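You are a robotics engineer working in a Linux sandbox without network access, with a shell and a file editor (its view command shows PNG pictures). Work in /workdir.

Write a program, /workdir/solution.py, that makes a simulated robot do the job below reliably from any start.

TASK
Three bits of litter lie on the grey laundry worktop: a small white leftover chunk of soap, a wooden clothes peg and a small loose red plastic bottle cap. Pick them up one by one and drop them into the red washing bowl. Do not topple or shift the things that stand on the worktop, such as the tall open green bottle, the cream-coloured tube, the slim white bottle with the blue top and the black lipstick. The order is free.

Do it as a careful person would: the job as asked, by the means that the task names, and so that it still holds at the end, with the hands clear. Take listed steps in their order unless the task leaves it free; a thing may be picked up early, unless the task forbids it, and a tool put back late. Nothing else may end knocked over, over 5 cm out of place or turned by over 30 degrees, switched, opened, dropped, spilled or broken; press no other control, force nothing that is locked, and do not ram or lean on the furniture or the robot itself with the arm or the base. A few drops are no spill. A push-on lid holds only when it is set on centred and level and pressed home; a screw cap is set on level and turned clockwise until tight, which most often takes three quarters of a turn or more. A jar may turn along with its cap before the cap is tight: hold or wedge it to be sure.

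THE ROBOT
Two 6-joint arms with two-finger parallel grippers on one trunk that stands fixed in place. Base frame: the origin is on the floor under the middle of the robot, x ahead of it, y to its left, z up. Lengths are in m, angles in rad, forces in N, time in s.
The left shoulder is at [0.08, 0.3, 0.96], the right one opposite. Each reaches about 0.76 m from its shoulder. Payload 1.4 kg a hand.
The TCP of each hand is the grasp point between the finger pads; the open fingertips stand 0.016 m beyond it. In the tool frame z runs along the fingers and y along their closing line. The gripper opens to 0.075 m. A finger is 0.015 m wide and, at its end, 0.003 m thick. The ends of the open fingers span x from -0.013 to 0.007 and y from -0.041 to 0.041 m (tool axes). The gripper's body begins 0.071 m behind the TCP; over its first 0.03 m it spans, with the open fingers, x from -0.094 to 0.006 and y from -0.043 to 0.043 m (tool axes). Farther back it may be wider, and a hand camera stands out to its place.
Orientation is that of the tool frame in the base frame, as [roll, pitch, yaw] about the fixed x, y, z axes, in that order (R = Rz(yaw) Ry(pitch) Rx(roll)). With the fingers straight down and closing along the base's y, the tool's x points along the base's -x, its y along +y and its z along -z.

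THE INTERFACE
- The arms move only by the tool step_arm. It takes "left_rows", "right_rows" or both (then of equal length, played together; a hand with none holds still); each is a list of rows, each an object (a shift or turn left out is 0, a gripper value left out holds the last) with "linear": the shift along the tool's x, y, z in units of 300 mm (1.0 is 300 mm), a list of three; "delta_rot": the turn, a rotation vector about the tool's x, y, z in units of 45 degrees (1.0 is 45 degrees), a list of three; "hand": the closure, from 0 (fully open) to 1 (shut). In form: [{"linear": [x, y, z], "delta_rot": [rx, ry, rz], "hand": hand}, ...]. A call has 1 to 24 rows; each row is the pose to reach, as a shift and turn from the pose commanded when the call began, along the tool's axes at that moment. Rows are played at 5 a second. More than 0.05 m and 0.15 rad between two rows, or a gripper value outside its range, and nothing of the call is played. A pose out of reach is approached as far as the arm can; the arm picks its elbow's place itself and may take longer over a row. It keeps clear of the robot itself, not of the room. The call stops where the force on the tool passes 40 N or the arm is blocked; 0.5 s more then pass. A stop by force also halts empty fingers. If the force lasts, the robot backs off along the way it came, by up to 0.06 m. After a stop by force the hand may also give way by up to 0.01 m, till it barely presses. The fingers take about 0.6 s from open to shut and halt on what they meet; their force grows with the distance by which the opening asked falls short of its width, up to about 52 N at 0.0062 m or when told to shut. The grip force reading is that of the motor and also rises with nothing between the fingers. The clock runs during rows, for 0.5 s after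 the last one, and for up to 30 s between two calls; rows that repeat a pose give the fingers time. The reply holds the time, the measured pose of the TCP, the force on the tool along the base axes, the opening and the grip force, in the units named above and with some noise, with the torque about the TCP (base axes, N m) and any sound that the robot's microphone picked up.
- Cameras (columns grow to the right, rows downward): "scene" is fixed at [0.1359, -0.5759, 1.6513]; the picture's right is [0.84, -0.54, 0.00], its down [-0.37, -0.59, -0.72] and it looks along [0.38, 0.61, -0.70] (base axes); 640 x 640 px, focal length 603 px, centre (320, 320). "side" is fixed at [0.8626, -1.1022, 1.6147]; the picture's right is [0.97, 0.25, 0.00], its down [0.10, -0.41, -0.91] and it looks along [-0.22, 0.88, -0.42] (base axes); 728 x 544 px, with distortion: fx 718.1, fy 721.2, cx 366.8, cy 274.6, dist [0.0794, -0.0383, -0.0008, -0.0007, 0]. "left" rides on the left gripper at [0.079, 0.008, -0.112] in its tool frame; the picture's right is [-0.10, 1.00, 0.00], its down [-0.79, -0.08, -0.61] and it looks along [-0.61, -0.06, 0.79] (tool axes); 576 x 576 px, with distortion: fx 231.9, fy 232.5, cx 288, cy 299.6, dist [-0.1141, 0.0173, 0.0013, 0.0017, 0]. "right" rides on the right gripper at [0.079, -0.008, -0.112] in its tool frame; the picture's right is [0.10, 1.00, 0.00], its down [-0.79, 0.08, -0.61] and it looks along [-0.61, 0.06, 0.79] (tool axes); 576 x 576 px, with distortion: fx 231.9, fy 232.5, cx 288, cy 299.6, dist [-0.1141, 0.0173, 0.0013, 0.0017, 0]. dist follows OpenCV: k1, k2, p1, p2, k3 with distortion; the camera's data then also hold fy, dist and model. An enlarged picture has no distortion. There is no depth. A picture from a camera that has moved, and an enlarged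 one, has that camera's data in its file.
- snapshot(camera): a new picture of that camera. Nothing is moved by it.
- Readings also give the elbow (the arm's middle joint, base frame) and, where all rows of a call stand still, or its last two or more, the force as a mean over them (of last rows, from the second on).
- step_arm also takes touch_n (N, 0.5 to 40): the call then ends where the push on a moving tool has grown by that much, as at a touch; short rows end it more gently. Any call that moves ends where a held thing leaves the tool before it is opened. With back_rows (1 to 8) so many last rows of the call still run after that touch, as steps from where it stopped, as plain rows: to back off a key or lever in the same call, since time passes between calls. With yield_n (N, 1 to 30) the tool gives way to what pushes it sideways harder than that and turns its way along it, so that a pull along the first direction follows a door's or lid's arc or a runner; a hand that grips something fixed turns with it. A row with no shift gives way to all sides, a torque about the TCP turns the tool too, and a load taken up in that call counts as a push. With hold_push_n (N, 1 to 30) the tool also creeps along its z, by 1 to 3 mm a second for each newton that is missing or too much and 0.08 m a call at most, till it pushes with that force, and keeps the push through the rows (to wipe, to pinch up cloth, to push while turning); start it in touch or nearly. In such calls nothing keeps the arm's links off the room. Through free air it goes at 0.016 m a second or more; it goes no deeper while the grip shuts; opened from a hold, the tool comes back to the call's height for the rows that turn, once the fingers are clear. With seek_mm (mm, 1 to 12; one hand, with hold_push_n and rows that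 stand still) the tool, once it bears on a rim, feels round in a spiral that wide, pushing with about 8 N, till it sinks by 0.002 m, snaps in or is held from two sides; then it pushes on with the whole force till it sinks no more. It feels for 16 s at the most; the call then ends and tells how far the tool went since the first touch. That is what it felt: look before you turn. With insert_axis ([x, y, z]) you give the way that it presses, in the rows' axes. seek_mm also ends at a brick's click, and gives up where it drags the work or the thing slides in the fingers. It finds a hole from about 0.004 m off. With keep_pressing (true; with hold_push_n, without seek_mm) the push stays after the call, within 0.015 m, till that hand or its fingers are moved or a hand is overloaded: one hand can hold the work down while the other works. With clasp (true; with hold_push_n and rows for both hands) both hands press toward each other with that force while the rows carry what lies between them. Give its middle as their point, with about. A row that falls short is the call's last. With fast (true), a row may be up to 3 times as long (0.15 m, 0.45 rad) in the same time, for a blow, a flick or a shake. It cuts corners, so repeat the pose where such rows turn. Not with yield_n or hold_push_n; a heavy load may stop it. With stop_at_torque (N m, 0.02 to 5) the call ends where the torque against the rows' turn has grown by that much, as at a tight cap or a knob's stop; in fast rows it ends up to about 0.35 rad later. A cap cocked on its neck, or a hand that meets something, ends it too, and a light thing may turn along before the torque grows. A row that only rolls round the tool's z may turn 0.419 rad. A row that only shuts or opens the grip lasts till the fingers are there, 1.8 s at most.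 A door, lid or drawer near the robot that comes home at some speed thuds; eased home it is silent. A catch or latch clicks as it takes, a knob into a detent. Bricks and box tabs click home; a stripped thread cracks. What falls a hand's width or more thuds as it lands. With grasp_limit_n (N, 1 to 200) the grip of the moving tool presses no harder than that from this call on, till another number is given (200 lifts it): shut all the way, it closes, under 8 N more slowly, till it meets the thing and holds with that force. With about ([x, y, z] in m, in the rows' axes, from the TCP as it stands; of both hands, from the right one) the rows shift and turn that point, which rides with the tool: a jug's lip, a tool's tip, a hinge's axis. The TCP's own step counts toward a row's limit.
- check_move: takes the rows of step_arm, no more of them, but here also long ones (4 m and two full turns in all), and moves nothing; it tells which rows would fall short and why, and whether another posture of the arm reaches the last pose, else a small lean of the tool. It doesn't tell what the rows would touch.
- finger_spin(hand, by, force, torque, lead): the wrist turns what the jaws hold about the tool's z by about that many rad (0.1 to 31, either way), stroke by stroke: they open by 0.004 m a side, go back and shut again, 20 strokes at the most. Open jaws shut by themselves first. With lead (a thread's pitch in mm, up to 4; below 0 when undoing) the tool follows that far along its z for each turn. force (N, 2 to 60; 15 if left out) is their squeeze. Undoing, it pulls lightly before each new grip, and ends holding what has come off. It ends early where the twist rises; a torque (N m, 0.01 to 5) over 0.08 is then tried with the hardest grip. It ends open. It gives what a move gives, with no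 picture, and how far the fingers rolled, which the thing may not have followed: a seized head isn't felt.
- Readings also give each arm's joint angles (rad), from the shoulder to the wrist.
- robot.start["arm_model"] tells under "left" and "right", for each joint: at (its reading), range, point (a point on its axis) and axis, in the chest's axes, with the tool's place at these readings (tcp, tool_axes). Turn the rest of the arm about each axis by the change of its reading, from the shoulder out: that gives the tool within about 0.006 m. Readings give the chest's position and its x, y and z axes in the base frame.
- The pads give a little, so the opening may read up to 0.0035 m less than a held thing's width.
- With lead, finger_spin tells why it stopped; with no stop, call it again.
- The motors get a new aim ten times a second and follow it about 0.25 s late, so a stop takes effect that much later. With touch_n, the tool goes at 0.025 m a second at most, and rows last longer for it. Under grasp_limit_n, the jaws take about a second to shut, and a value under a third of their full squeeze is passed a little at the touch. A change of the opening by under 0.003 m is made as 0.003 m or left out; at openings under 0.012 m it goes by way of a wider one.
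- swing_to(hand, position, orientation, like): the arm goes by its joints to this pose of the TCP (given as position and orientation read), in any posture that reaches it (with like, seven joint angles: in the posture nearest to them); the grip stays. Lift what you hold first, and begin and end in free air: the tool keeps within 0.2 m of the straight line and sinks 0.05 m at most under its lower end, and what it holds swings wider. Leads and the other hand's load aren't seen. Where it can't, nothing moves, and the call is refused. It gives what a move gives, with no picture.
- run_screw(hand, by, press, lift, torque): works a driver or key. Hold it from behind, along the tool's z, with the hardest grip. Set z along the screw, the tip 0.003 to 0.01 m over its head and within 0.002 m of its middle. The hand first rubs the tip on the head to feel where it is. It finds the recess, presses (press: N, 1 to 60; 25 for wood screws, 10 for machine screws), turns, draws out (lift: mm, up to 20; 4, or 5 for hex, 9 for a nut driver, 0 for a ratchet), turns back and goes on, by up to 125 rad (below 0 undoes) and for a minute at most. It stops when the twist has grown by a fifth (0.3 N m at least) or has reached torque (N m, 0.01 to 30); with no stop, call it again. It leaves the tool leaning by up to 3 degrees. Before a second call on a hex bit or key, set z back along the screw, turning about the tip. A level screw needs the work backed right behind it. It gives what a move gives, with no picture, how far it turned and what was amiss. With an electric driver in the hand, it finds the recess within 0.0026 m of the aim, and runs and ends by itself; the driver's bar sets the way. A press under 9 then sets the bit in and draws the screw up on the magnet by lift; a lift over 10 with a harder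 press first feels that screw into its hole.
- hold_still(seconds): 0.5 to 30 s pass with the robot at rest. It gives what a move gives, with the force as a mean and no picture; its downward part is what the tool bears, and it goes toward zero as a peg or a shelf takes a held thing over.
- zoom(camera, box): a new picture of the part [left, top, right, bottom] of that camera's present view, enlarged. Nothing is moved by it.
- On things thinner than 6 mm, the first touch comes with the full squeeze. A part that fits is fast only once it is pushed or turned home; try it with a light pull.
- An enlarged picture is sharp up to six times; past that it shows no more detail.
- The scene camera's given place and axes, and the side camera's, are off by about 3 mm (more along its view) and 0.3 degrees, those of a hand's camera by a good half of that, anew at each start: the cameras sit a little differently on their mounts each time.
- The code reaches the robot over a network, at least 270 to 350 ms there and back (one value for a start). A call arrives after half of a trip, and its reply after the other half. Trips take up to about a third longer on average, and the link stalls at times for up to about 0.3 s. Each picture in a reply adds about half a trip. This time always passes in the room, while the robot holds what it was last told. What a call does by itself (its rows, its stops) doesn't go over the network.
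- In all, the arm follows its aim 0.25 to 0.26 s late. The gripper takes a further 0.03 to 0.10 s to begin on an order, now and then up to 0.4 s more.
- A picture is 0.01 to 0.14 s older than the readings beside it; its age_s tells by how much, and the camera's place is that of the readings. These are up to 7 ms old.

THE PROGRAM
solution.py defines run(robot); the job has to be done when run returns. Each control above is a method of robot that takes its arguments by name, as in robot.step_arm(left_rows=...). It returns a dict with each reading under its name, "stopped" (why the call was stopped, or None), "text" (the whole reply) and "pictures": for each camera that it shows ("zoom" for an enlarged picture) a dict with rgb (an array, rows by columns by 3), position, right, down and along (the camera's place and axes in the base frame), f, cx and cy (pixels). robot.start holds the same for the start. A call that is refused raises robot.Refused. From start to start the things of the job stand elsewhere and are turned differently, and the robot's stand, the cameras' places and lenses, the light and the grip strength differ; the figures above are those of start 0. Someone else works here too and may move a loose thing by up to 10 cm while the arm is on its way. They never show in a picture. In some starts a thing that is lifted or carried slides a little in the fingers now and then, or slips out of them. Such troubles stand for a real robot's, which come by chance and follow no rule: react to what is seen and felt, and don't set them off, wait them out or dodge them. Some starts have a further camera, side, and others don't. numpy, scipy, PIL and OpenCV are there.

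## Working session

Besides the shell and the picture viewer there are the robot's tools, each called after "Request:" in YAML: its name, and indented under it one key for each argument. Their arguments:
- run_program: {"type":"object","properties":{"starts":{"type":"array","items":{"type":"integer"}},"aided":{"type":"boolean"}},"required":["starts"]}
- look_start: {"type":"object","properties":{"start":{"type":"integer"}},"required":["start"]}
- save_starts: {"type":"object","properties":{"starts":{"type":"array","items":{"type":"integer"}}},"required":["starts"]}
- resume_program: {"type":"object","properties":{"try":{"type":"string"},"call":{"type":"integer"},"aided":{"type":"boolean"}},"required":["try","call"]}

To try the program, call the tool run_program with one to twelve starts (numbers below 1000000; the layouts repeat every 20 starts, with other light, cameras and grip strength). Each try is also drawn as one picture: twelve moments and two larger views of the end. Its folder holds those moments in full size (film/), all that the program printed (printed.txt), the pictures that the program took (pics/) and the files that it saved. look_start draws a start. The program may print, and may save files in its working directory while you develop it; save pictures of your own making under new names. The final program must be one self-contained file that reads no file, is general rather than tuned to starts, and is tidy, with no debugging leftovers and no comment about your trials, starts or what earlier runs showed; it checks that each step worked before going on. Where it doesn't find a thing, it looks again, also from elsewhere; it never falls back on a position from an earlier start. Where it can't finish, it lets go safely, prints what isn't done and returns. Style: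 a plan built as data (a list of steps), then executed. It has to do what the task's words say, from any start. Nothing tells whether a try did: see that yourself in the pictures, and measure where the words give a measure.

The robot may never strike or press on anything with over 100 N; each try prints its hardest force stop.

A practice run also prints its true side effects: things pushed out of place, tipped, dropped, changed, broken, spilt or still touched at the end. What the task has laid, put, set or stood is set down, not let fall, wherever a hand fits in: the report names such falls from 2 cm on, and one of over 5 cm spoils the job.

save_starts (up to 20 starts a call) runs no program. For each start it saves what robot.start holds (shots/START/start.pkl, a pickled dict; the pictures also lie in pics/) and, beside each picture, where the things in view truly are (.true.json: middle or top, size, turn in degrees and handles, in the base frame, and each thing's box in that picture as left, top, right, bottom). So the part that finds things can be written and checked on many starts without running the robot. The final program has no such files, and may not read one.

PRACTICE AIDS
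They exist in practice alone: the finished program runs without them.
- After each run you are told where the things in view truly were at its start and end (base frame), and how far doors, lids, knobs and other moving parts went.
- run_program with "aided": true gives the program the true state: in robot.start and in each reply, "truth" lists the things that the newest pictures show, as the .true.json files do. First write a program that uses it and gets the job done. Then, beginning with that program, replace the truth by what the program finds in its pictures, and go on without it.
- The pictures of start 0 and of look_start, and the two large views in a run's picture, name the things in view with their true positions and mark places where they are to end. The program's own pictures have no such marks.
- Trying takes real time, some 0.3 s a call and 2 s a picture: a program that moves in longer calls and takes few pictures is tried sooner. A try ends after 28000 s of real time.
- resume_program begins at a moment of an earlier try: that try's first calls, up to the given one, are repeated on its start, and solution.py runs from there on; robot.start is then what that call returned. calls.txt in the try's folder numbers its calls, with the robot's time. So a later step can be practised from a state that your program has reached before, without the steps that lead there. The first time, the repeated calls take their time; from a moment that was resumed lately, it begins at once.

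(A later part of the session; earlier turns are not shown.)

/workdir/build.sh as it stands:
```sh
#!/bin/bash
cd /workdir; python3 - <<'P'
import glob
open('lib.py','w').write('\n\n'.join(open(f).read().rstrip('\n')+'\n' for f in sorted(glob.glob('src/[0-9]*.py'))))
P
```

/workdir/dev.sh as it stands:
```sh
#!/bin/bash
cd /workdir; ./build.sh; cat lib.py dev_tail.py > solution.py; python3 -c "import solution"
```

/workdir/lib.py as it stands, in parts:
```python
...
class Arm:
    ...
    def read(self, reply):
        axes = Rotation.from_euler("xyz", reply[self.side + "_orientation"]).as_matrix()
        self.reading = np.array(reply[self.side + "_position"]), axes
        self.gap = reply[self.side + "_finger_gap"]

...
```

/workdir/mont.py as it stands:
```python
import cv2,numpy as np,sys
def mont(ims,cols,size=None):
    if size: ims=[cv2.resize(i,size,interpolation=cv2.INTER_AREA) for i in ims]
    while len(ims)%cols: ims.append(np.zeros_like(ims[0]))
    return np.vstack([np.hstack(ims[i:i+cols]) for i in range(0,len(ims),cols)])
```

Request:
run_program:
  starts: [1,2,3,4,6,8]
  aided: true

```text
start 1: the program crashed; ended at 233 s after 109 calls; force stops 1, the hardest at 40 N; side effects: none; picture: runs/008_start1/film.png
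truly, at the start (base frame, m): bar of soap middle [0.578, -0.185, 0.918], turned -110.0 degrees; washing bowl middle [0.78, 0.068, 0.95], turned -180.0 degrees; clothes peg middle [0.552, -0.07, 0.915], turned 69.0 degrees; lid middle [0.62, 0.208, 0.924], turned 180.0 degrees; hand cream tube middle [0.786, -0.215, 0.997], turned 33.0 degrees; conditioner bottle middle [0.655, -0.166, 0.981], turned 5.0 degrees; lipstick middle [0.64, 0.368, 0.935], turned 180.0 degrees; tumble dryer program dial middle [0.574, 0.178, 0.776], turned to -0.0 degrees (shut 0.0, open 315.0); lipstick cap middle [0.64, 0.368, 0.96], turned 180.0 degrees; tumble dryer water tank middle [0.656, 0.361, 0.768], slid to 0.0 (shut 0.0, open 0.2); tumble dryer start button middle [0.582, -0.082, 0.76], slid to -0.0 (shut 0.0, open 0.002); washing machine start button middle [0.582, 0.524, 0.76], slid to -0.0 (shut 0.0, open 0.002); conditioner flip lid middle [0.655, -0.166, 1.057], turned to -0.0 degrees (shut 0.0, open 150.0); tumble dryer power button middle [0.582, 0.023, 0.76], slid to -0.0 (shut 0.0, open 0.002); scrubbing brush middle [0.608, 0.603, 0.952], turned -90.0 degrees; washing machine power button middle [0.582, 0.629, 0.76], slid to -0.0 (shut 0.0, open 0.002)
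truly, at the end (base frame, m): bar of soap middle [0.74, 0.069, 0.922], turned -54.0 degrees; washing bowl middle [0.78, 0.068, 0.95], turned -180.0 degrees; clothes peg middle [0.802, 0.116, 0.919], turned 178.0 degrees; lid middle [0.801, 0.065, 0.928], turned 143.0 degrees; hand cream tube middle [0.786, -0.215, 0.997], turned 33.0 degrees; conditioner bottle middle [0.655, -0.166, 0.981], turned 5.0 degrees; lipstick middle [0.64, 0.368, 0.935], turned 180.0 degrees
truly, parts that move: tumble dryer program dial turns from 0 (shut) to 315 (open) degrees: -0 at the start, -0 to -0 on the way, -0 at the end; tumble dryer water tank slides from 0 (shut) to 200 (open) mm: 0 at the start, 0 to 0 on the way, 0 at the end; tumble dryer start button slides from 0 (shut) to 2 (open) mm: -0 at the start, -0 to -0 on the way, -0 at the end; washing machine start button slides from 0 (shut) to 2 (open) mm: -0 at the start, -0 to -0 on the way, -0 at the end; conditioner flip lid turns from 0 (shut) to 150 (open) degrees: -0 at the start, -0 to -0 on the way, -0 at the end; tumble dryer power button slides from 0 (shut) to 2 (open) mm: -0 at the start, -0 to -0 on the way, -0 at the end; washing machine power button slides from 0 (shut) to 2 (open) mm: -0 at the start, -0 to -0 on the way, -0 at the end; laundry liquid pump slides from 0 (shut) to 30 (open) mm: -0 at the start, -0 to -0 on the way, -0 at the end
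The cap is in the bowl.
Setback with the peg: stopped in row 19 (right hand): the force on the tool passed its limit at 40 N (the readings are from after the stop); the commanded pose is now the measured one
The soap is in the bowl.
The peg is in the bowl.
Traceback (most recent call last):
  File "solution.py", line 1146, in run
    open(getattr(robot, 'replay', 'debug.txt'), 'w').write('\n'.join(_D) + '\n')
    ~~~~^^^^^^^^^^^^^^^^^^^^^^^^^^^^^^^^^^^^^^^^^^^^
TypeError: expected str, bytes or os.PathLike object, not function

start 2: the program crashed; ended at 202 s after 102 calls; force stops 0; side effects: none; picture: runs/008_start2/film.png
truly, at the start (base frame, m): bar of soap middle [0.486, -0.1, 0.918], turned -92.0 degrees; washing bowl middle [0.73, 0.119, 0.95], turned -180.0 degrees; clothes peg middle [0.525, 0.196, 0.915], turned 149.0 degrees; lid middle [0.57, 0.259, 0.924], turned 180.0 degrees; hand cream tube middle [0.683, -0.261, 0.997], turned -66.0 degrees; conditioner bottle middle [0.817, -0.2, 0.981], turned -16.0 degrees; lipstick middle [0.59, 0.419, 0.935], turned 180.0 degrees; lipstick cap middle [0.59, 0.419, 0.96], turned 180.0 degrees; tumble dryer program dial middle [0.524, 0.128, 0.776], turned to -0.0 degrees (shut 0.0, open 315.0); tumble dryer water tank middle [0.606, 0.311, 0.768], slid to 0.0 (shut 0.0, open 0.2); tumble dryer start button middle [0.532, -0.132, 0.76], slid to -0.0 (shut 0.0, open 0.002); washing machine start button middle [0.532, 0.474, 0.76], slid to -0.0 (shut 0.0, open 0.002); scrubbing brush middle [0.558, 0.553, 0.952], turned -90.0 degrees; tumble dryer power button middle [0.532, -0.027, 0.76], slid to -0.0 (shut 0.0, open 0.002); washing machine power button middle [0.532, 0.579,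 0.76], slid to -0.0 (shut 0.0, open 0.002); toilet cleaner bottle middle [0.745, 0.316, 1.041], turned -155.0 degrees
truly, at the end (base frame, m): bar of soap middle [0.702, 0.107, 0.922], turned 2.0 degrees; washing bowl middle [0.73, 0.119, 0.95], turned 180.0 degrees; clothes peg middle [0.689, 0.138, 0.919], turned -174.0 degrees; lid middle [0.75, 0.126, 0.928], turned 159.0 degrees; hand cream tube middle [0.683, -0.261, 0.997], turned -66.0 degrees; conditioner bottle middle [0.817, -0.2, 0.981], turned -16.0 degrees; lipstick middle [0.59, 0.419, 0.935], turned 180.0 degrees; scrubbing brush middle [0.558, 0.553, 0.952], turned -90.0 degrees; lipstick cap middle [0.59, 0.419, 0.96], turned 180.0 degrees; kitchen scale tare button middle [0.532, 0.755, 0.929], slid to -0.0 (shut 0.0, open 0.002)
truly, parts that move: tumble dryer program dial turns from 0 (shut) to 315 (open) degrees: -0 at the start, -0 to -0 on the way, -0 at the end; tumble dryer water tank slides from 0 (shut) to 200 (open) mm: 0 at the start, 0 to 0 on the way, 0 at the end; tumble dryer start button slides from 0 (shut) to 2 (open) mm: -0 at the start, -0 to -0 on the way, -0 at the end; washing machine start button slides from 0 (shut) to 2 (open) mm: -0 at the start, -0 to -0 on the way, -0 at the end; tumble dryer power button slides from 0 (shut) to 2 (open) mm: -0 at the start, -0 to -0 on the way, -0 at the end; washing machine power button slides from 0 (shut) to 2 (open) mm: -0 at the start, -0 to -0 on the way, -0 at the end; kitchen scale tare button slides from 0 (shut) to 2 (open) mm: -0 at the start, -0 to -0 on the way, -0 at the end; washing machine program dial turns from 0 (shut) to 315 (open) degrees: -0 at the start, -0 to -0 on the way, -0 at the end
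The cap is in the bowl.
The peg is in the bowl.
Setback with the soap: the soap is not where it was
Setback with the soap: the soap lies on the worktop
Setback with the soap: neither hand has room to take the soap
Setback with the soap: neither hand has room to take the soap
Setback with the soap: neither hand has room to take the soap
Setback with the soap: neither hand has room to take the soap
Not done: the soap is not known to be in the bowl (neither hand has room to take the soap).
Traceback (most recent call last):
  File "solution.py", line 1146, in run
    open(getattr(robot, 'replay', 'debug.txt'), 'w').write('\n'.join(_D) + '\n')
    ~~~~^^^^^^^^^^^^^^^^^^^^^^^^^^^^^^^^^^^^^^^^^^^^
TypeError: expected str, bytes or os.PathLike object, not function

start 3: the program crashed; ended at 166 s after 81 calls; force stops 0; side effects: none; picture: runs/008_start3/film.png
truly, at the start (base frame, m): bar of soap middle [0.609, -0.158, 0.918], turned -1.0 degrees; washing bowl middle [0.73, 0.014, 0.95], turned -180.0 degrees; clothes peg middle [0.531, -0.066, 0.915], turned -139.0 degrees; lid middle [0.57, 0.154, 0.924], turned 180.0 degrees; hand cream tube middle [0.524, -0.356, 0.997], turned -98.0 degrees; conditioner bottle middle [0.726, -0.243, 0.981], turned -89.0 degrees; lipstick middle [0.59, 0.314, 0.935], turned 180.0 degrees; washing machine start button middle [0.532, 0.374, 0.76], slid to -0.0 (shut 0.0, open 0.002); lipstick cap middle [0.59, 0.314, 0.96], turned 180.0 degrees; scrubbing brush middle [0.558, 0.453, 0.952], turned -90.0 degrees; tumble dryer water tank middle [0.606, 0.211, 0.768], slid to 0.0 (shut 0.0, open 0.2); washing machine power button middle [0.532, 0.479, 0.76], slid to -0.0 (shut 0.0, open 0.002); tumble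 dryer start button middle [0.532, -0.232, 0.76], slid to -0.0 (shut 0.0, open 0.002); tumble dryer power button middle [0.532, -0.127, 0.76], slid to -0.0 (shut 0.0, open 0.002); tumble dryer program dial middle [0.524, 0.028, 0.776], turned to -0.0 degrees (shut 0.0, open 315.0); washing machine program dial middle [0.524, 0.634, 0.776], turned to -0.0 degrees (shut 0.0, open 315.0)
truly, at the end (base frame, m): bar of soap middle [0.771, -0.001, 0.931], turned 6.0 degrees; washing bowl middle [0.73, 0.014, 0.95], turned -180.0 degrees; clothes peg middle [0.721, -0.012, 0.92], turned -160.0 degrees; lid middle [0.733, 0.077, 0.928], turned -139.0 degrees; hand cream tube middle [0.524, -0.356, 0.997], turned -98.0 degrees; conditioner bottle middle [0.726, -0.243, 0.981], turned -89.0 degrees; lipstick middle [0.59, 0.314, 0.935], turned 180.0 degrees; scrubbing brush middle [0.558, 0.453, 0.952], turned -90.0 degrees; kitchen scale tare button middle [0.532, 0.655, 0.929], slid to -0.0 (shut 0.0, open 0.002); lipstick cap middle [0.59, 0.314, 0.96], turned 180.0 degrees
truly, parts that move: washing machine start button slides from 0 (shut) to 2 (open) mm: -0 at the start, -0 to -0 on the way, -0 at the end; tumble dryer water tank slides from 0 (shut) to 200 (open) mm: 0 at the start, 0 to 0 on the way, 0 at the end; washing machine power button slides from 0 (shut) to 2 (open) mm: -0 at the start, -0 to -0 on the way, -0 at the end; tumble dryer start button slides from 0 (shut) to 2 (open) mm: -0 at the start, -0 to -0 on the way, -0 at the end; tumble dryer power button slides from 0 (shut) to 2 (open) mm: -0 at the start, -0 to -0 on the way, -0 at the end; tumble dryer program dial turns from 0 (shut) to 315 (open) degrees: -0 at the start, -0 to -0 on the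 way, -0 at the end; washing machine program dial turns from 0 (shut) to 315 (open) degrees: -0 at the start, -0 to -0 on the way, -0 at the end; kitchen scale tare button slides from 0 (shut) to 2 (open) mm: -0 at the start, -0 to -0 on the way, -0 at the end
The cap is in the bowl.
The peg is in the bowl.
The soap is in the bowl.
Traceback (most recent call last):
  File "solution.py", line 1146, in run
    open(getattr(robot, 'replay', 'debug.txt'), 'w').write('\n'.join(_D) + '\n')
    ~~~~^^^^^^^^^^^^^^^^^^^^^^^^^^^^^^^^^^^^^^^^^^^^
TypeError: expected str, bytes or os.PathLike object, not function

start 4: the program crashed; ended at 181 s after 102 calls; force stops 0; side effects: none; picture: runs/008_start4/film.png
truly, at the start (base frame, m): bar of soap middle [0.533, -0.197, 0.918], turned -102.0 degrees; washing bowl middle [0.73, 0.09, 0.95], turned -180.0 degrees; clothes peg middle [0.533, 0.113, 0.915], turned -64.0 degrees; lid middle [0.57, 0.23, 0.924], turned 180.0 degrees; hand cream tube middle [0.604, -0.256, 0.997], turned -97.0 degrees; conditioner bottle middle [0.612, -0.182, 0.981], turned -145.0 degrees; lipstick middle [0.59, 0.39, 0.935], turned 180.0 degrees; tumble dryer program dial middle [0.524, 0.178, 0.776], turned to -0.0 degrees (shut 0.0, open 315.0); lipstick cap middle [0.59, 0.39, 0.96], turned 180.0 degrees; tumble dryer water tank middle [0.606, 0.361, 0.768], slid to 0.0 (shut 0.0, open 0.2); tumble dryer start button middle [0.532, -0.082, 0.76], slid to -0.0 (shut 0.0, open 0.002); washing machine start button middle [0.532, 0.524, 0.76], slid to -0.0 (shut 0.0, open 0.002); conditioner flip lid middle [0.612, -0.182, 1.057], turned to -0.0 degrees (shut 0.0, open 150.0); tumble dryer power button middle [0.532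, 0.023, 0.76], slid to -0.0 (shut 0.0, open 0.002); scrubbing brush middle [0.558, 0.603, 0.952], turned -90.0 degrees; washing machine power button middle [0.532, 0.629, 0.76], slid to -0.0 (shut 0.0, open 0.002)
truly, at the end (base frame, m): bar of soap middle [0.772, 0.094, 0.922], turned -124.0 degrees; washing bowl middle [0.73, 0.095, 0.95], turned -179.0 degrees; clothes peg middle [0.696, 0.083, 0.92], turned 52.0 degrees; lid middle [0.757, 0.149, 0.928], turned -115.0 degrees; hand cream tube middle [0.604, -0.256, 0.997], turned -97.0 degrees; conditioner bottle middle [0.612, -0.182, 0.981], turned -145.0 degrees; lipstick middle [0.59, 0.39, 0.935], turned 180.0 degrees; scrubbing brush middle [0.558, 0.603, 0.952], turned -90.0 degrees; lipstick cap middle [0.59, 0.39, 0.96], turned 180.0 degrees
truly, parts that move: tumble dryer program dial turns from 0 (shut) to 315 (open) degrees: -0 at the start, -0 to -0 on the way, -0 at the end; tumble dryer water tank slides from 0 (shut) to 200 (open) mm: 0 at the start, 0 to 0 on the way, 0 at the end; tumble dryer start button slides from 0 (shut) to 2 (open) mm: -0 at the start, -0 to -0 on the way, -0 at the end; washing machine start button slides from 0 (shut) to 2 (open) mm: -0 at the start, -0 to -0 on the way, -0 at the end; conditioner flip lid turns from 0 (shut) to 150 (open) degrees: -0 at the start, -0 to -0 on the way, -0 at the end; tumble dryer power button slides from 0 (shut) to 2 (open) mm: -0 at the start, -0 to -0 on the way, -0 at the end; washing machine power button slides from 0 (shut) to 2 (open) mm: -0 at the start, -0 to -0 on the way, -0 at the end; laundry liquid pump slides from 0 (shut) to 30 (open) mm: -0 at the start, -0 to -0 on the way, -0 at the end
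The cap is in the bowl.
Setback with the peg: the peg lies on the worktop
Setback with the soap: the soap lies on the worktop
Setback with the peg: neither hand has room to take the peg
Setback with the soap: neither hand has room to take the soap
Setback with the peg: neither hand has room to take the peg
Setback with the soap: neither hand has room to take the soap
Setback with the peg: neither hand has room to take the peg
Setback with the soap: neither hand has room to take the soap
Setback with the peg: neither hand has room to take the peg
Setback with the soap: neither hand has room to take the soap
Setback with the peg: neither hand has room to take the peg
Setback with the soap: neither hand has room to take the soap
Not done: the peg is not known to be in the bowl (neither hand has room to take the peg).
Not done: the soap is not known to be in the bowl (neither hand has room to take the soap).
Traceback (most recent call last):
  File "solution.py", line 1146, in run
    open(getattr(robot, 'replay', 'debug.txt'), 'w').write('\n'.join(_D) + '\n')
    ~~~~^^^^^^^^^^^^^^^^^^^^^^^^^^^^^^^^^^^^^^^^^^^^
TypeError: expected str, bytes or os.PathLike object, not function

start 6: the program crashed; ended at 185 s after 94 calls; force stops 0; side effects: none; picture: runs/008_start6/film.png
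truly, at the start (base frame, m): bar of soap middle [0.592, -0.191, 0.918], turned -148.0 degrees; washing bowl middle [0.73, 0.017, 0.95], turned -180.0 degrees; clothes peg middle [0.508, -0.133, 0.915], turned -7.0 degrees; lid middle [0.57, 0.157, 0.924], turned 180.0 degrees; hand cream tube middle [0.742, -0.326, 0.997], turned 179.0 degrees; conditioner bottle middle [0.764, -0.242, 0.981], turned 59.0 degrees; lipstick middle [0.59, 0.317, 0.935], turned 180.0 degrees; lipstick cap middle [0.59, 0.317, 0.96], turned 180.0 degrees; tumble dryer water tank middle [0.606, 0.311, 0.768], slid to 0.0 (shut 0.0, open 0.2); tumble dryer program dial middle [0.524, 0.128, 0.776], turned to -0.0 degrees (shut 0.0, open 315.0); tumble dryer start button middle [0.532, -0.132, 0.76], slid to -0.0 (shut 0.0, open 0.002); scrubbing brush middle [0.558, 0.553, 0.952], turned -90.0 degrees; tumble dryer power button middle [0.532, -0.027, 0.76], slid to -0.0 (shut 0.0, open 0.002); washing machine power button middle [0.532, 0.579, 0.76], slid to -0.0 (shut 0.0, open 0.002); toilet cleaner bottle middle [0.761, 0.306, 1.041], turned 22.0 degrees; conditioner flip lid middle [0.764, -0.242, 1.057], turned to -0.0 degrees (shut 0.0, open 150.0)
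truly, at the end (base frame, m): bar of soap middle [0.724, 0.003, 0.922], turned -108.0 degrees; washing bowl middle [0.73, 0.017, 0.95], turned 180.0 degrees; clothes peg middle [0.765, -0.034, 0.92], turned 32.0 degrees; lid middle [0.755, 0.078, 0.932], turned 177.0 degrees; hand cream tube middle [0.742, -0.326, 0.997], turned 179.0 degrees; conditioner bottle middle [0.764, -0.242, 0.981], turned 59.0 degrees; lipstick middle [0.59, 0.317, 0.935], turned 180.0 degrees; scrubbing brush middle [0.558, 0.553, 0.952], turned -90.0 degrees; kitchen scale tare button middle [0.532, 0.755, 0.929], slid to -0.0 (shut 0.0, open 0.002); lipstick cap middle [0.59, 0.317, 0.96], turned 180.0 degrees
truly, parts that move: tumble dryer water tank slides from 0 (shut) to 200 (open) mm: 0 at the start, 0 to 0 on the way, 0 at the end; tumble dryer program dial turns from 0 (shut) to 315 (open) degrees: -0 at the start, -0 to -0 on the way, -0 at the end; tumble dryer start button slides from 0 (shut) to 2 (open) mm: -0 at the start, -0 to -0 on the way, -0 at the end; tumble dryer power button slides from 0 (shut) to 2 (open) mm: -0 at the start, -0 to -0 on the way, -0 at the end; washing machine power button slides from 0 (shut) to 2 (open) mm: -0 at the start, -0 to -0 on the way, -0 at the end; conditioner flip lid turns from 0 (shut) to 150 (open) degrees: -0 at the start, -0 to -0 on the way, -0 at the end; kitchen scale tare button slides from 0 (shut) to 2 (open) mm: -0 at the start, -0 to -0 on the way, -0 at the end; washing machine program dial turns from 0 (shut) to 315 (open) degrees: -0 at the start, -0 to -0 on the way, -0 at the end
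The cap is in the bowl.
The peg is in the bowl.
Setback with the soap: the soap lies on the worktop
Setback with the soap: neither hand has room to take the soap
Setback with the soap: neither hand has room to take the soap
Setback with the soap: neither hand has room to take the soap
Setback with the soap: neither hand has room to take the soap
Setback with the soap: neither hand has room to take the soap
Not done: the soap is not known to be in the bowl (neither hand has room to take the soap).
Traceback (most recent call last):
  File "solution.py", line 1146, in run
    open(getattr(robot, 'replay', 'debug.txt'), 'w').write('\n'.join(_D) + '\n')
    ~~~~^^^^^^^^^^^^^^^^^^^^^^^^^^^^^^^^^^^^^^^^^^^^
TypeError: expected str, bytes or os.PathLike object, not function

start 8: the program crashed; ended at 224 s after 116 calls; force stops 0; side effects: none; picture: runs/008_start8/film.png
truly, at the start (base frame, m): bar of soap middle [0.604, -0.172, 0.918], turned 3.0 degrees; washing bowl middle [0.73, 0.009, 0.95], turned -180.0 degrees; clothes peg middle [0.571, -0.033, 0.915], turned 50.0 degrees; lid middle [0.57, 0.149, 0.924], turned 180.0 degrees; hand cream tube middle [0.593, -0.256, 0.997], turned -157.0 degrees; conditioner bottle middle [0.72, -0.375, 0.981], turned -177.0 degrees; lipstick middle [0.59, 0.309, 0.935], turned 180.0 degrees; tumble dryer start button middle [0.532, -0.232, 0.76], slid to -0.0 (shut 0.0, open 0.002); lipstick cap middle [0.59, 0.309, 0.96], turned 180.0 degrees; scrubbing brush middle [0.558, 0.453, 0.952], turned -90.0 degrees; tumble dryer power button middle [0.532, -0.127, 0.76], slid to -0.0 (shut 0.0, open 0.002); tumble dryer water tank middle [0.606, 0.211, 0.768], slid to 0.0 (shut 0.0, open 0.2); washing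 machine power button middle [0.532, 0.479, 0.76], slid to -0.0 (shut 0.0, open 0.002); tumble dryer program dial middle [0.524, 0.028, 0.776], turned to -0.0 degrees (shut 0.0, open 315.0); conditioner flip lid middle [0.72, -0.375, 1.057], turned to -0.0 degrees (shut 0.0, open 150.0); washing machine program dial middle [0.524, 0.634, 0.776], turned to -0.0 degrees (shut 0.0, open 315.0)
truly, at the end (base frame, m): bar of soap middle [0.749, -0.022, 0.93], turned 27.0 degrees; washing bowl middle [0.727, 0.006, 0.95], turned 180.0 degrees; clothes peg middle [0.707, -0.035, 0.92], turned -25.0 degrees; lid middle [0.733, 0.059, 0.928], turned -163.0 degrees; hand cream tube middle [0.593, -0.256, 0.997], turned -157.0 degrees; conditioner bottle middle [0.72, -0.375, 0.981], turned -177.0 degrees; lipstick middle [0.59, 0.309, 0.935], turned 180.0 degrees; scrubbing brush middle [0.558, 0.453, 0.952], turned -90.0 degrees; kitchen scale tare button middle [0.532, 0.655, 0.929], slid to -0.0 (shut 0.0, open 0.002); lipstick cap middle [0.59, 0.309, 0.96], turned 180.0 degrees
truly, parts that move: tumble dryer start button slides from 0 (shut) to 2 (open) mm: -0 at the start, -0 to -0 on the way, -0 at the end; tumble dryer power button slides from 0 (shut) to 2 (open) mm: -0 at the start, -0 to -0 on the way, -0 at the end; tumble dryer water tank slides from 0 (shut) to 200 (open) mm: 0 at the start, 0 to 0 on the way, 0 at the end; washing machine power button slides from 0 (shut) to 2 (open) mm: -0 at the start, -0 to -0 on the way, -0 at the end; tumble dryer program dial turns from 0 (shut) to 315 (open) degrees: -0 at the start, -0 to -0 on the way, -0 at the end; conditioner flip lid turns from 0 (shut) to 150 (open) degrees: -0 at the start, -0 to -0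 on the way, -0 at the end; washing machine program dial turns from 0 (shut) to 315 (open) degrees: -0 at the start, -0 to -0 on the way, -0 at the end; kitchen scale tare button slides from 0 (shut) to 2 (open) mm: -0 at the start, -0 to -0 on the way, -0 at the end
The cap is in the bowl.
The peg is in the bowl.
Setback with the soap: stopped in row 1 (right hand): the held thing left the tool; the commanded pose is now the measured one
Setback with the soap: the soap lies on the worktop
Setback with the soap: neither hand has room to take the soap
Setback with the soap: neither hand has room to take the soap
Setback with the soap: neither hand has room to take the soap
Setback with the soap: neither hand has room to take the soap
Not done: the soap is not known to be in the bowl (neither hand has room to take the soap).
Traceback (most recent call last):
  File "solution.py", line 1146, in run
    open(getattr(robot, 'replay', 'debug.txt'), 'w').write('\n'.join(_D) + '\n')
    ~~~~^^^^^^^^^^^^^^^^^^^^^^^^^^^^^^^^^^^^^^^^^^^^
TypeError: expected str, bytes or os.PathLike object, not function
```

```bash
cd /workdir; python3 - <<'P'
s=open('dev_tail.py').read()
s=s.replace("""        open(getattr(robot, 'replay', 'debug.txt'), 'w').write('\\n'.join(_D) + '\\n')
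        if not hasattr(robot, 'replay'): _pk.dump(rec.log, open('log.pkl', 'wb'))""","""        rp = getattr(robot, 'replay', None); rp = rp if isinstance(rp, str) else None
        open(rp or 'debug.txt', 'w').write('\\n'.join(_D) + '\\n')
        if not rp: _pk.dump(rec.log, open('log.pkl', 'wb'))""")
open('dev_tail.py','w').write(s)
P
./dev.sh; tail -5 dev_tail.py; sed -n 28,62p runs/008_start1/calls.txt | tr '\n' ';'; ls runs/008_start1/pics | grep png | tr '\n' ' '; cat runs/008_start1/pics/010_left.json | head -c 900
```

```text
    except Exception: print(_tb.format_exc()); raise
    finally:
        rp = getattr(robot, 'replay', None); rp = rp if isinstance(rp, str) else None
        open(rp or 'debug.txt', 'w').write('\n'.join(_D) + '\n')
        if not rp: _pk.dump(rec.log, open('log.pkl', 'wb'))
28 65.4 s snapshot;29 72.1 s step_arm;30 72.5 s snapshot;31 73.1 s snapshot;32 73.7 s snapshot;33 76.2 s step_arm;34 82.2 s step_arm;35 83.3 s step_arm;36 83.6 s snapshot;37 84.2 s snapshot;38 91.4 s step_arm;39 93.5 s step_arm;40 93.8 s snapshot;41 95.0 s snapshot;42 95.5 s snapshot;43 99.2 s step_arm;44 99.5 s snapshot;45 101.6 s step_arm;46 104.1 s step_arm;47 105.9 s step_arm;48 108.6 s step_arm;49 110.7 s step_arm;50 111.0 s snapshot;51 111.9 s snapshot;52 112.5 s snapshot;53 118.5 s step_arm;54 123.4 s step_arm;55 126.1 s step_arm;56 127.5 s step_arm;57 130.4 s step_arm;58 136.2 s step_arm;59 136.6 s snapshot;60 137.1 s snapshot;61 143.9 s step_arm;62 144.3 s snapshot;000_left.png 000_right.png 000_scene.png 000_side.png 007_scene.png 008_side.png 011_left.png 016_right.png 021_left.png 022_scene.png 023_side.png 025_left.png 036_left.png 037_scene.png 038_side.png 041_left.png 042_scene.png 043_side.png 048_scene.png 049_side.png 053_right.png 054_scene.png 055_side.png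 057_right.png 065_right.png 066_scene.png 067_side.png 077_scene.png 078_side.png 081_right.png 082_scene.png 083_side.png 085_right.png 094_right.png 095_scene.png 096_side.png 100_right.png 101_scene.png 102_side.png 107_scene.png 108_side.png 112_right.png 113_scene.png 114_side.png 116_right.png 122_right.png 123_scene.png 124_side.png 127_right.png 128_scene.png 129_side.png 133_scene.png 134_side.png cat: runs/008_start1/pics/010_left.json: No such file or directory
```

View /workdir/runs/008_start1/film.png

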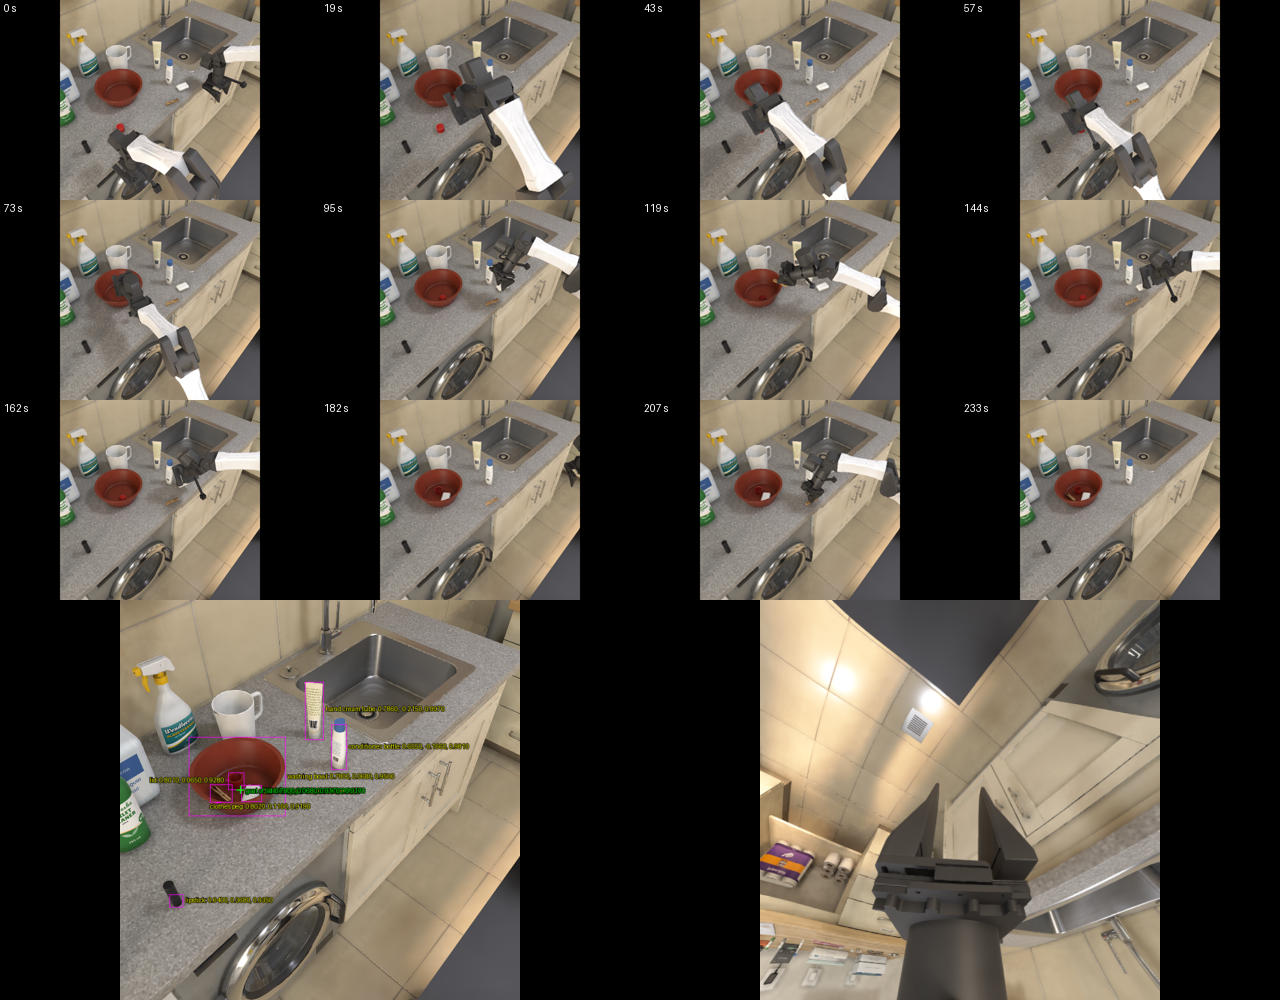

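```bash
cd /workdir; ls runs/008_start1/film; python3 - <<'P'
import cv2,glob
from mont import mont
f=[g for g in glob.glob('runs/008_start1/film/*119*')][0]
im=cv2.imread(f); print(im.shape)
a=cv2.resize(im[120:420,140:640],(1000,600),interpolation=cv2.INTER_CUBIC)
cv2.imwrite('/tmp/m.png',a)
P
```

```text
00_0s.png
01_19s.png
02_43s.png
03_57s.png
04_73s.png
05_95s.png
06_119s.png
07_144s.png
08_162s.png
09_182s.png
10_207s.png
11_233s.png
(400, 640, 3)
```

View /tmp/m.png

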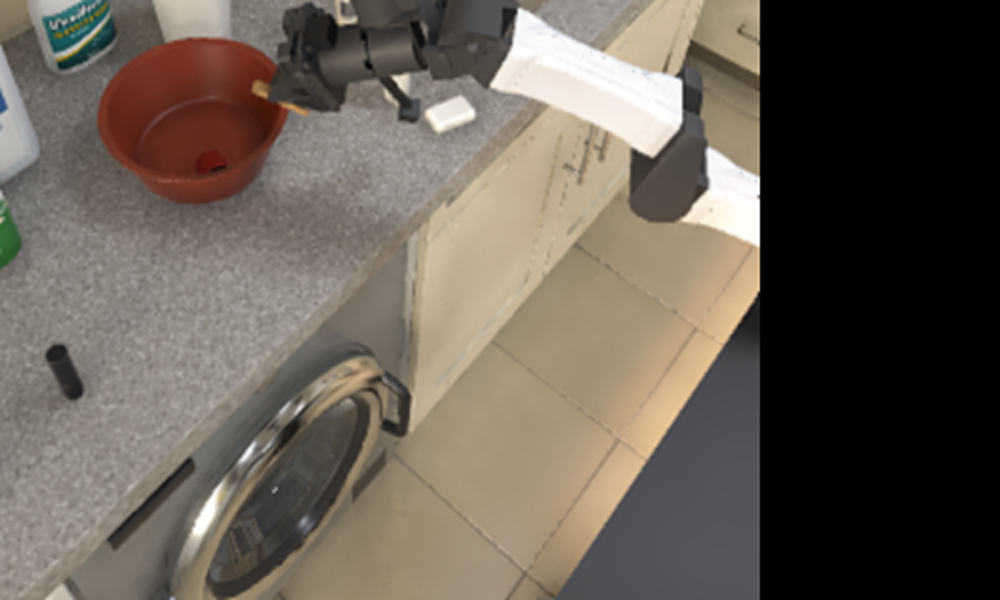

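Request:
run_program:
  starts: [1,4,8]
  aided: true

```text
start 1: the program ran to its end; ended at 244 s after 129 calls; force stops 1, the hardest at 40 N; side effects: red bowl tipped; red bowl on the floor; red bowl was pushed out of place; red bowl was dropped, not set down; picture: runs/009_start1/film.png
truly, at the start (base frame, m): bar of soap middle [0.578, -0.185, 0.918], turned -110.0 degrees; washing bowl middle [0.78, 0.068, 0.95], turned -180.0 degrees; clothes peg middle [0.552, -0.07, 0.915], turned 69.0 degrees; lid middle [0.62, 0.208, 0.924], turned 180.0 degrees; hand cream tube middle [0.786, -0.215, 0.997], turned 33.0 degrees; conditioner bottle middle [0.655, -0.166, 0.981], turned 5.0 degrees; lipstick middle [0.64, 0.368, 0.935], turned 180.0 degrees; tumble dryer program dial middle [0.574, 0.178, 0.776], turned to -0.0 degrees (shut 0.0, open 315.0); lipstick cap middle [0.64, 0.368, 0.96], turned 180.0 degrees; tumble dryer water tank middle [0.656, 0.361, 0.768], slid to 0.0 (shut 0.0, open 0.2); tumble dryer start button middle [0.582, -0.082, 0.76], slid to -0.0 (shut 0.0, open 0.002); washing machine start button middle [0.582, 0.524, 0.76], slid to -0.0 (shut 0.0, open 0.002); conditioner flip lid middle [0.655, -0.166, 1.057], turned to -0.0 degrees (shut 0.0, open 150.0); tumble dryer power button middle [0.582, 0.023, 0.76], slid to -0.0 (shut 0.0, open 0.002); scrubbing brush middle [0.608, 0.603, 0.952], turned -90.0 degrees; washing machine power button middle [0.582, 0.629, 0.76], slid to -0.0 (shut 0.0, open 0.002)
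truly, at the end (base frame, m): bar of soap middle [0.853, 0.091, 0.918], turned -42.0 degrees; washing bowl middle [0.16, 0.366, 0.04], turned -60.0 degrees; clothes peg middle [0.828, 0.073, 0.928], turned -166.0 degrees; hand cream tube middle [0.786, -0.215, 0.997], turned 33.0 degrees; conditioner bottle middle [0.655, -0.166, 0.981], turned 5.0 degrees; lipstick middle [0.639, 0.368, 0.935], turned 180.0 degrees
truly, parts that move: tumble dryer program dial turns from 0 (shut) to 315 (open) degrees: -0 at the start, -0 to -0 on the way, -0 at the end; tumble dryer water tank slides from 0 (shut) to 200 (open) mm: 0 at the start, 0 to 0 on the way, 0 at the end; tumble dryer start button slides from 0 (shut) to 2 (open) mm: -0 at the start, -0 to -0 on the way, -0 at the end; washing machine start button slides from 0 (shut) to 2 (open) mm: -0 at the start, -0 to -0 on the way, -0 at the end; conditioner flip lid turns from 0 (shut) to 150 (open) degrees: -0 at the start, -0 to -0 on the way, -0 at the end; tumble dryer power button slides from 0 (shut) to 2 (open) mm: -0 at the start, -0 to -0 on the way, -0 at the end; washing machine power button slides from 0 (shut) to 2 (open) mm: -0 at the start, -0 to -0 on the way, -0 at the end; laundry liquid pump slides from 0 (shut) to 30 (open) mm: -0 at the start, -0 to -0 on the way, -0 at the end
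The cap is in the bowl.
Setback with the peg: stopped in row 13 (right hand): the force on the tool passed its limit at 40 N (the readings are from after the stop); the commanded pose is now the measured one
Setback with the soap: the soap lies on the worktop
Setback with the peg: the peg lies on the worktop
Setback with the soap: neither hand has room to take the soap
Setback with the peg: neither hand has room to take the peg
Setback with the soap: neither hand has room to take the soap
Setback with the peg: neither hand has room to take the peg
Setback with the soap: neither hand has room to take the soap
Setback with the peg: neither hand has room to take the peg
Setback with the soap: neither hand has room to take the soap
Setback with the peg: neither hand has room to take the peg
Setback with the soap: neither hand has room to take the soap
Not done: the peg is not known to be in the bowl (neither hand has room to take the peg).
Not done: the soap is not known to be in the bowl (neither hand has room to take the soap).

start 4: the program ran to its end; ended at 182 s after 104 calls; force stops 0; side effects: none; picture: runs/009_start4/film.png
truly, at the start (base frame, m): bar of soap middle [0.533, -0.197, 0.918], turned -102.0 degrees; washing bowl middle [0.73, 0.09, 0.95], turned -180.0 degrees; clothes peg middle [0.533, 0.113, 0.915], turned -64.0 degrees; lid middle [0.57, 0.23, 0.924], turned 180.0 degrees; hand cream tube middle [0.604, -0.256, 0.997], turned -97.0 degrees; conditioner bottle middle [0.612, -0.182, 0.981], turned -145.0 degrees; lipstick middle [0.59, 0.39, 0.935], turned 180.0 degrees; tumble dryer program dial middle [0.524, 0.178, 0.776], turned to -0.0 degrees (shut 0.0, open 315.0); lipstick cap middle [0.59, 0.39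, 0.96], turned 180.0 degrees; tumble dryer water tank middle [0.606, 0.361, 0.768], slid to 0.0 (shut 0.0, open 0.2); tumble dryer start button middle [0.532, -0.082, 0.76], slid to -0.0 (shut 0.0, open 0.002); washing machine start button middle [0.532, 0.524, 0.76], slid to -0.0 (shut 0.0, open 0.002); conditioner flip lid middle [0.612, -0.182, 1.057], turned to -0.0 degrees (shut 0.0, open 150.0); tumble dryer power button middle [0.532, 0.023, 0.76], slid to -0.0 (shut 0.0, open 0.002); scrubbing brush middle [0.558, 0.603, 0.952], turned -90.0 degrees; washing machine power button middle [0.532, 0.629, 0.76], slid to -0.0 (shut 0.0, open 0.002)
truly, at the end (base frame, m): bar of soap middle [0.749, 0.107, 0.922], turned -32.0 degrees; washing bowl middle [0.73, 0.09, 0.95], turned -180.0 degrees; clothes peg middle [0.694, 0.07, 0.92], turned 14.0 degrees; lid middle [0.767, 0.14, 0.928], turned -167.0 degrees; hand cream tube middle [0.604, -0.256, 0.997], turned -97.0 degrees; conditioner bottle middle [0.612, -0.182, 0.981], turned -145.0 degrees; lipstick middle [0.59, 0.39, 0.935], turned 180.0 degrees; scrubbing brush middle [0.558, 0.603, 0.952], turned -90.0 degrees; lipstick cap middle [0.59, 0.39, 0.96], turned 180.0 degrees
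truly, parts that move: tumble dryer program dial turns from 0 (shut) to 315 (open) degrees: -0 at the start, -0 to -0 on the way, -0 at the end; tumble dryer water tank slides from 0 (shut) to 200 (open) mm: 0 at the start, 0 to 0 on the way, 0 at the end; tumble dryer start button slides from 0 (shut) to 2 (open) mm: -0 at the start, -0 to -0 on the way, -0 at the end; washing machine start button slides from 0 (shut) to 2 (open) mm: -0 at the start, -0 to -0 on the way, -0 at the end; conditioner flip lid turns from 0 (shut) to 150 (open) degrees: -0 at the start, -0 to -0 on the way, -0 at the end; tumble dryer power button slides from 0 (shut) to 2 (open) mm: -0 at the start, -0 to -0 on the way, -0 at the end; washing machine power button slides from 0 (shut) to 2 (open) mm: -0 at the start, -0 to -0 on the way, -0 at the end; laundry liquid pump slides from 0 (shut) to 30 (open) mm: -0 at the start, -0 to -0 on the way, -0 at the end
The cap is in the bowl.
Setback with the peg: the peg lies on the worktop
Setback with the soap: the soap lies on the worktop
Setback with the peg: neither hand has room to take the peg
Setback with the soap: neither hand has room to take the soap
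Setback with the peg: neither hand has room to take the peg
Setback with the soap: neither hand has room to take the soap
Setback with the peg: neither hand has room to take the peg
Setback with the soap: neither hand has room to take the soap
Setback with the peg: neither hand has room to take the peg
Setback with the soap: neither hand has room to take the soap
Setback with the peg: neither hand has room to take the peg
Setback with the soap: neither hand has room to take the soap
Not done: the peg is not known to be in the bowl (neither hand has room to take the peg).
Not done: the soap is not known to be in the bowl (neither hand has room to take the soap).

start 8: the program ran to its end; ended at 180 s after 94 calls; force stops 0; side effects: none; picture: runs/009_start8/film.png
truly, at the start (base frame, m): bar of soap middle [0.604, -0.172, 0.918], turned 3.0 degrees; washing bowl middle [0.73, 0.009, 0.95], turned -180.0 degrees; clothes peg middle [0.571, -0.033, 0.915], turned 50.0 degrees; lid middle [0.57, 0.149, 0.924], turned 180.0 degrees; hand cream tube middle [0.593, -0.256, 0.997], turned -157.0 degrees; conditioner bottle middle [0.72, -0.375, 0.981], turned -177.0 degrees; lipstick middle [0.59, 0.309, 0.935], turned 180.0 degrees; tumble dryer start button middle [0.532, -0.232, 0.76], slid to -0.0 (shut 0.0, open 0.002); lipstick cap middle [0.59, 0.309, 0.96], turned 180.0 degrees; scrubbing brush middle [0.558, 0.453, 0.952], turned -90.0 degrees; tumble dryer power button middle [0.532, -0.127, 0.76], slid to -0.0 (shut 0.0, open 0.002); tumble dryer water tank middle [0.606, 0.211, 0.768], slid to 0.0 (shut 0.0, open 0.2); washing machine power button middle [0.532, 0.479, 0.76], slid to -0.0 (shut 0.0, open 0.002); tumble dryer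 program dial middle [0.524, 0.028, 0.776], turned to -0.0 degrees (shut 0.0, open 315.0); conditioner flip lid middle [0.72, -0.375, 1.057], turned to -0.0 degrees (shut 0.0, open 150.0); washing machine program dial middle [0.524, 0.634, 0.776], turned to -0.0 degrees (shut 0.0, open 315.0)
truly, at the end (base frame, m): bar of soap middle [0.72, -0.031, 0.922], turned 27.0 degrees; washing bowl middle [0.73, 0.007, 0.95], turned -179.0 degrees; clothes peg middle [0.759, -0.046, 0.919], turned 40.0 degrees; lid middle [0.718, 0.016, 0.928], turned -176.0 degrees; hand cream tube middle [0.593, -0.256, 0.997], turned -157.0 degrees; conditioner bottle middle [0.72, -0.375, 0.981], turned -177.0 degrees; lipstick middle [0.59, 0.309, 0.935], turned 180.0 degrees; scrubbing brush middle [0.558, 0.453, 0.952], turned -90.0 degrees; kitchen scale tare button middle [0.532, 0.655, 0.929], slid to -0.0 (shut 0.0, open 0.002); lipstick cap middle [0.59, 0.309, 0.96], turned 180.0 degrees
truly, parts that move: tumble dryer start button slides from 0 (shut) to 2 (open) mm: -0 at the start, -0 to -0 on the way, -0 at the end; tumble dryer power button slides from 0 (shut) to 2 (open) mm: -0 at the start, -0 to -0 on the way, -0 at the end; tumble dryer water tank slides from 0 (shut) to 200 (open) mm: 0 at the start, 0 to 0 on the way, 0 at the end; washing machine power button slides from 0 (shut) to 2 (open) mm: -0 at the start, -0 to -0 on the way, -0 at the end; tumble dryer program dial turns from 0 (shut) to 315 (open) degrees: -0 at the start, -0 to -0 on the way, -0 at the end; conditioner flip lid turns from 0 (shut) to 150 (open) degrees: -0 at the start, -0 to -0 on the way, -0 at the end; washing machine program dial turns from 0 (shut) to 315 (open) degrees: -0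 at the start, -0 to -0 on the way, -0 at the end; kitchen scale tare button slides from 0 (shut) to 2 (open) mm: -0 at the start, -0 to -0 on the way, -0 at the end
The cap is in the bowl.
The peg is in the bowl.
Setback with the soap: the soap lies on the worktop
Setback with the soap: neither hand has room to take the soap
Setback with the soap: neither hand has room to take the soap
Setback with the soap: neither hand has room to take the soap
Setback with the soap: neither hand has room to take the soap
Setback with the soap: neither hand has room to take the soap
Not done: the soap is not known to be in the bowl (neither hand has room to take the soap).
```

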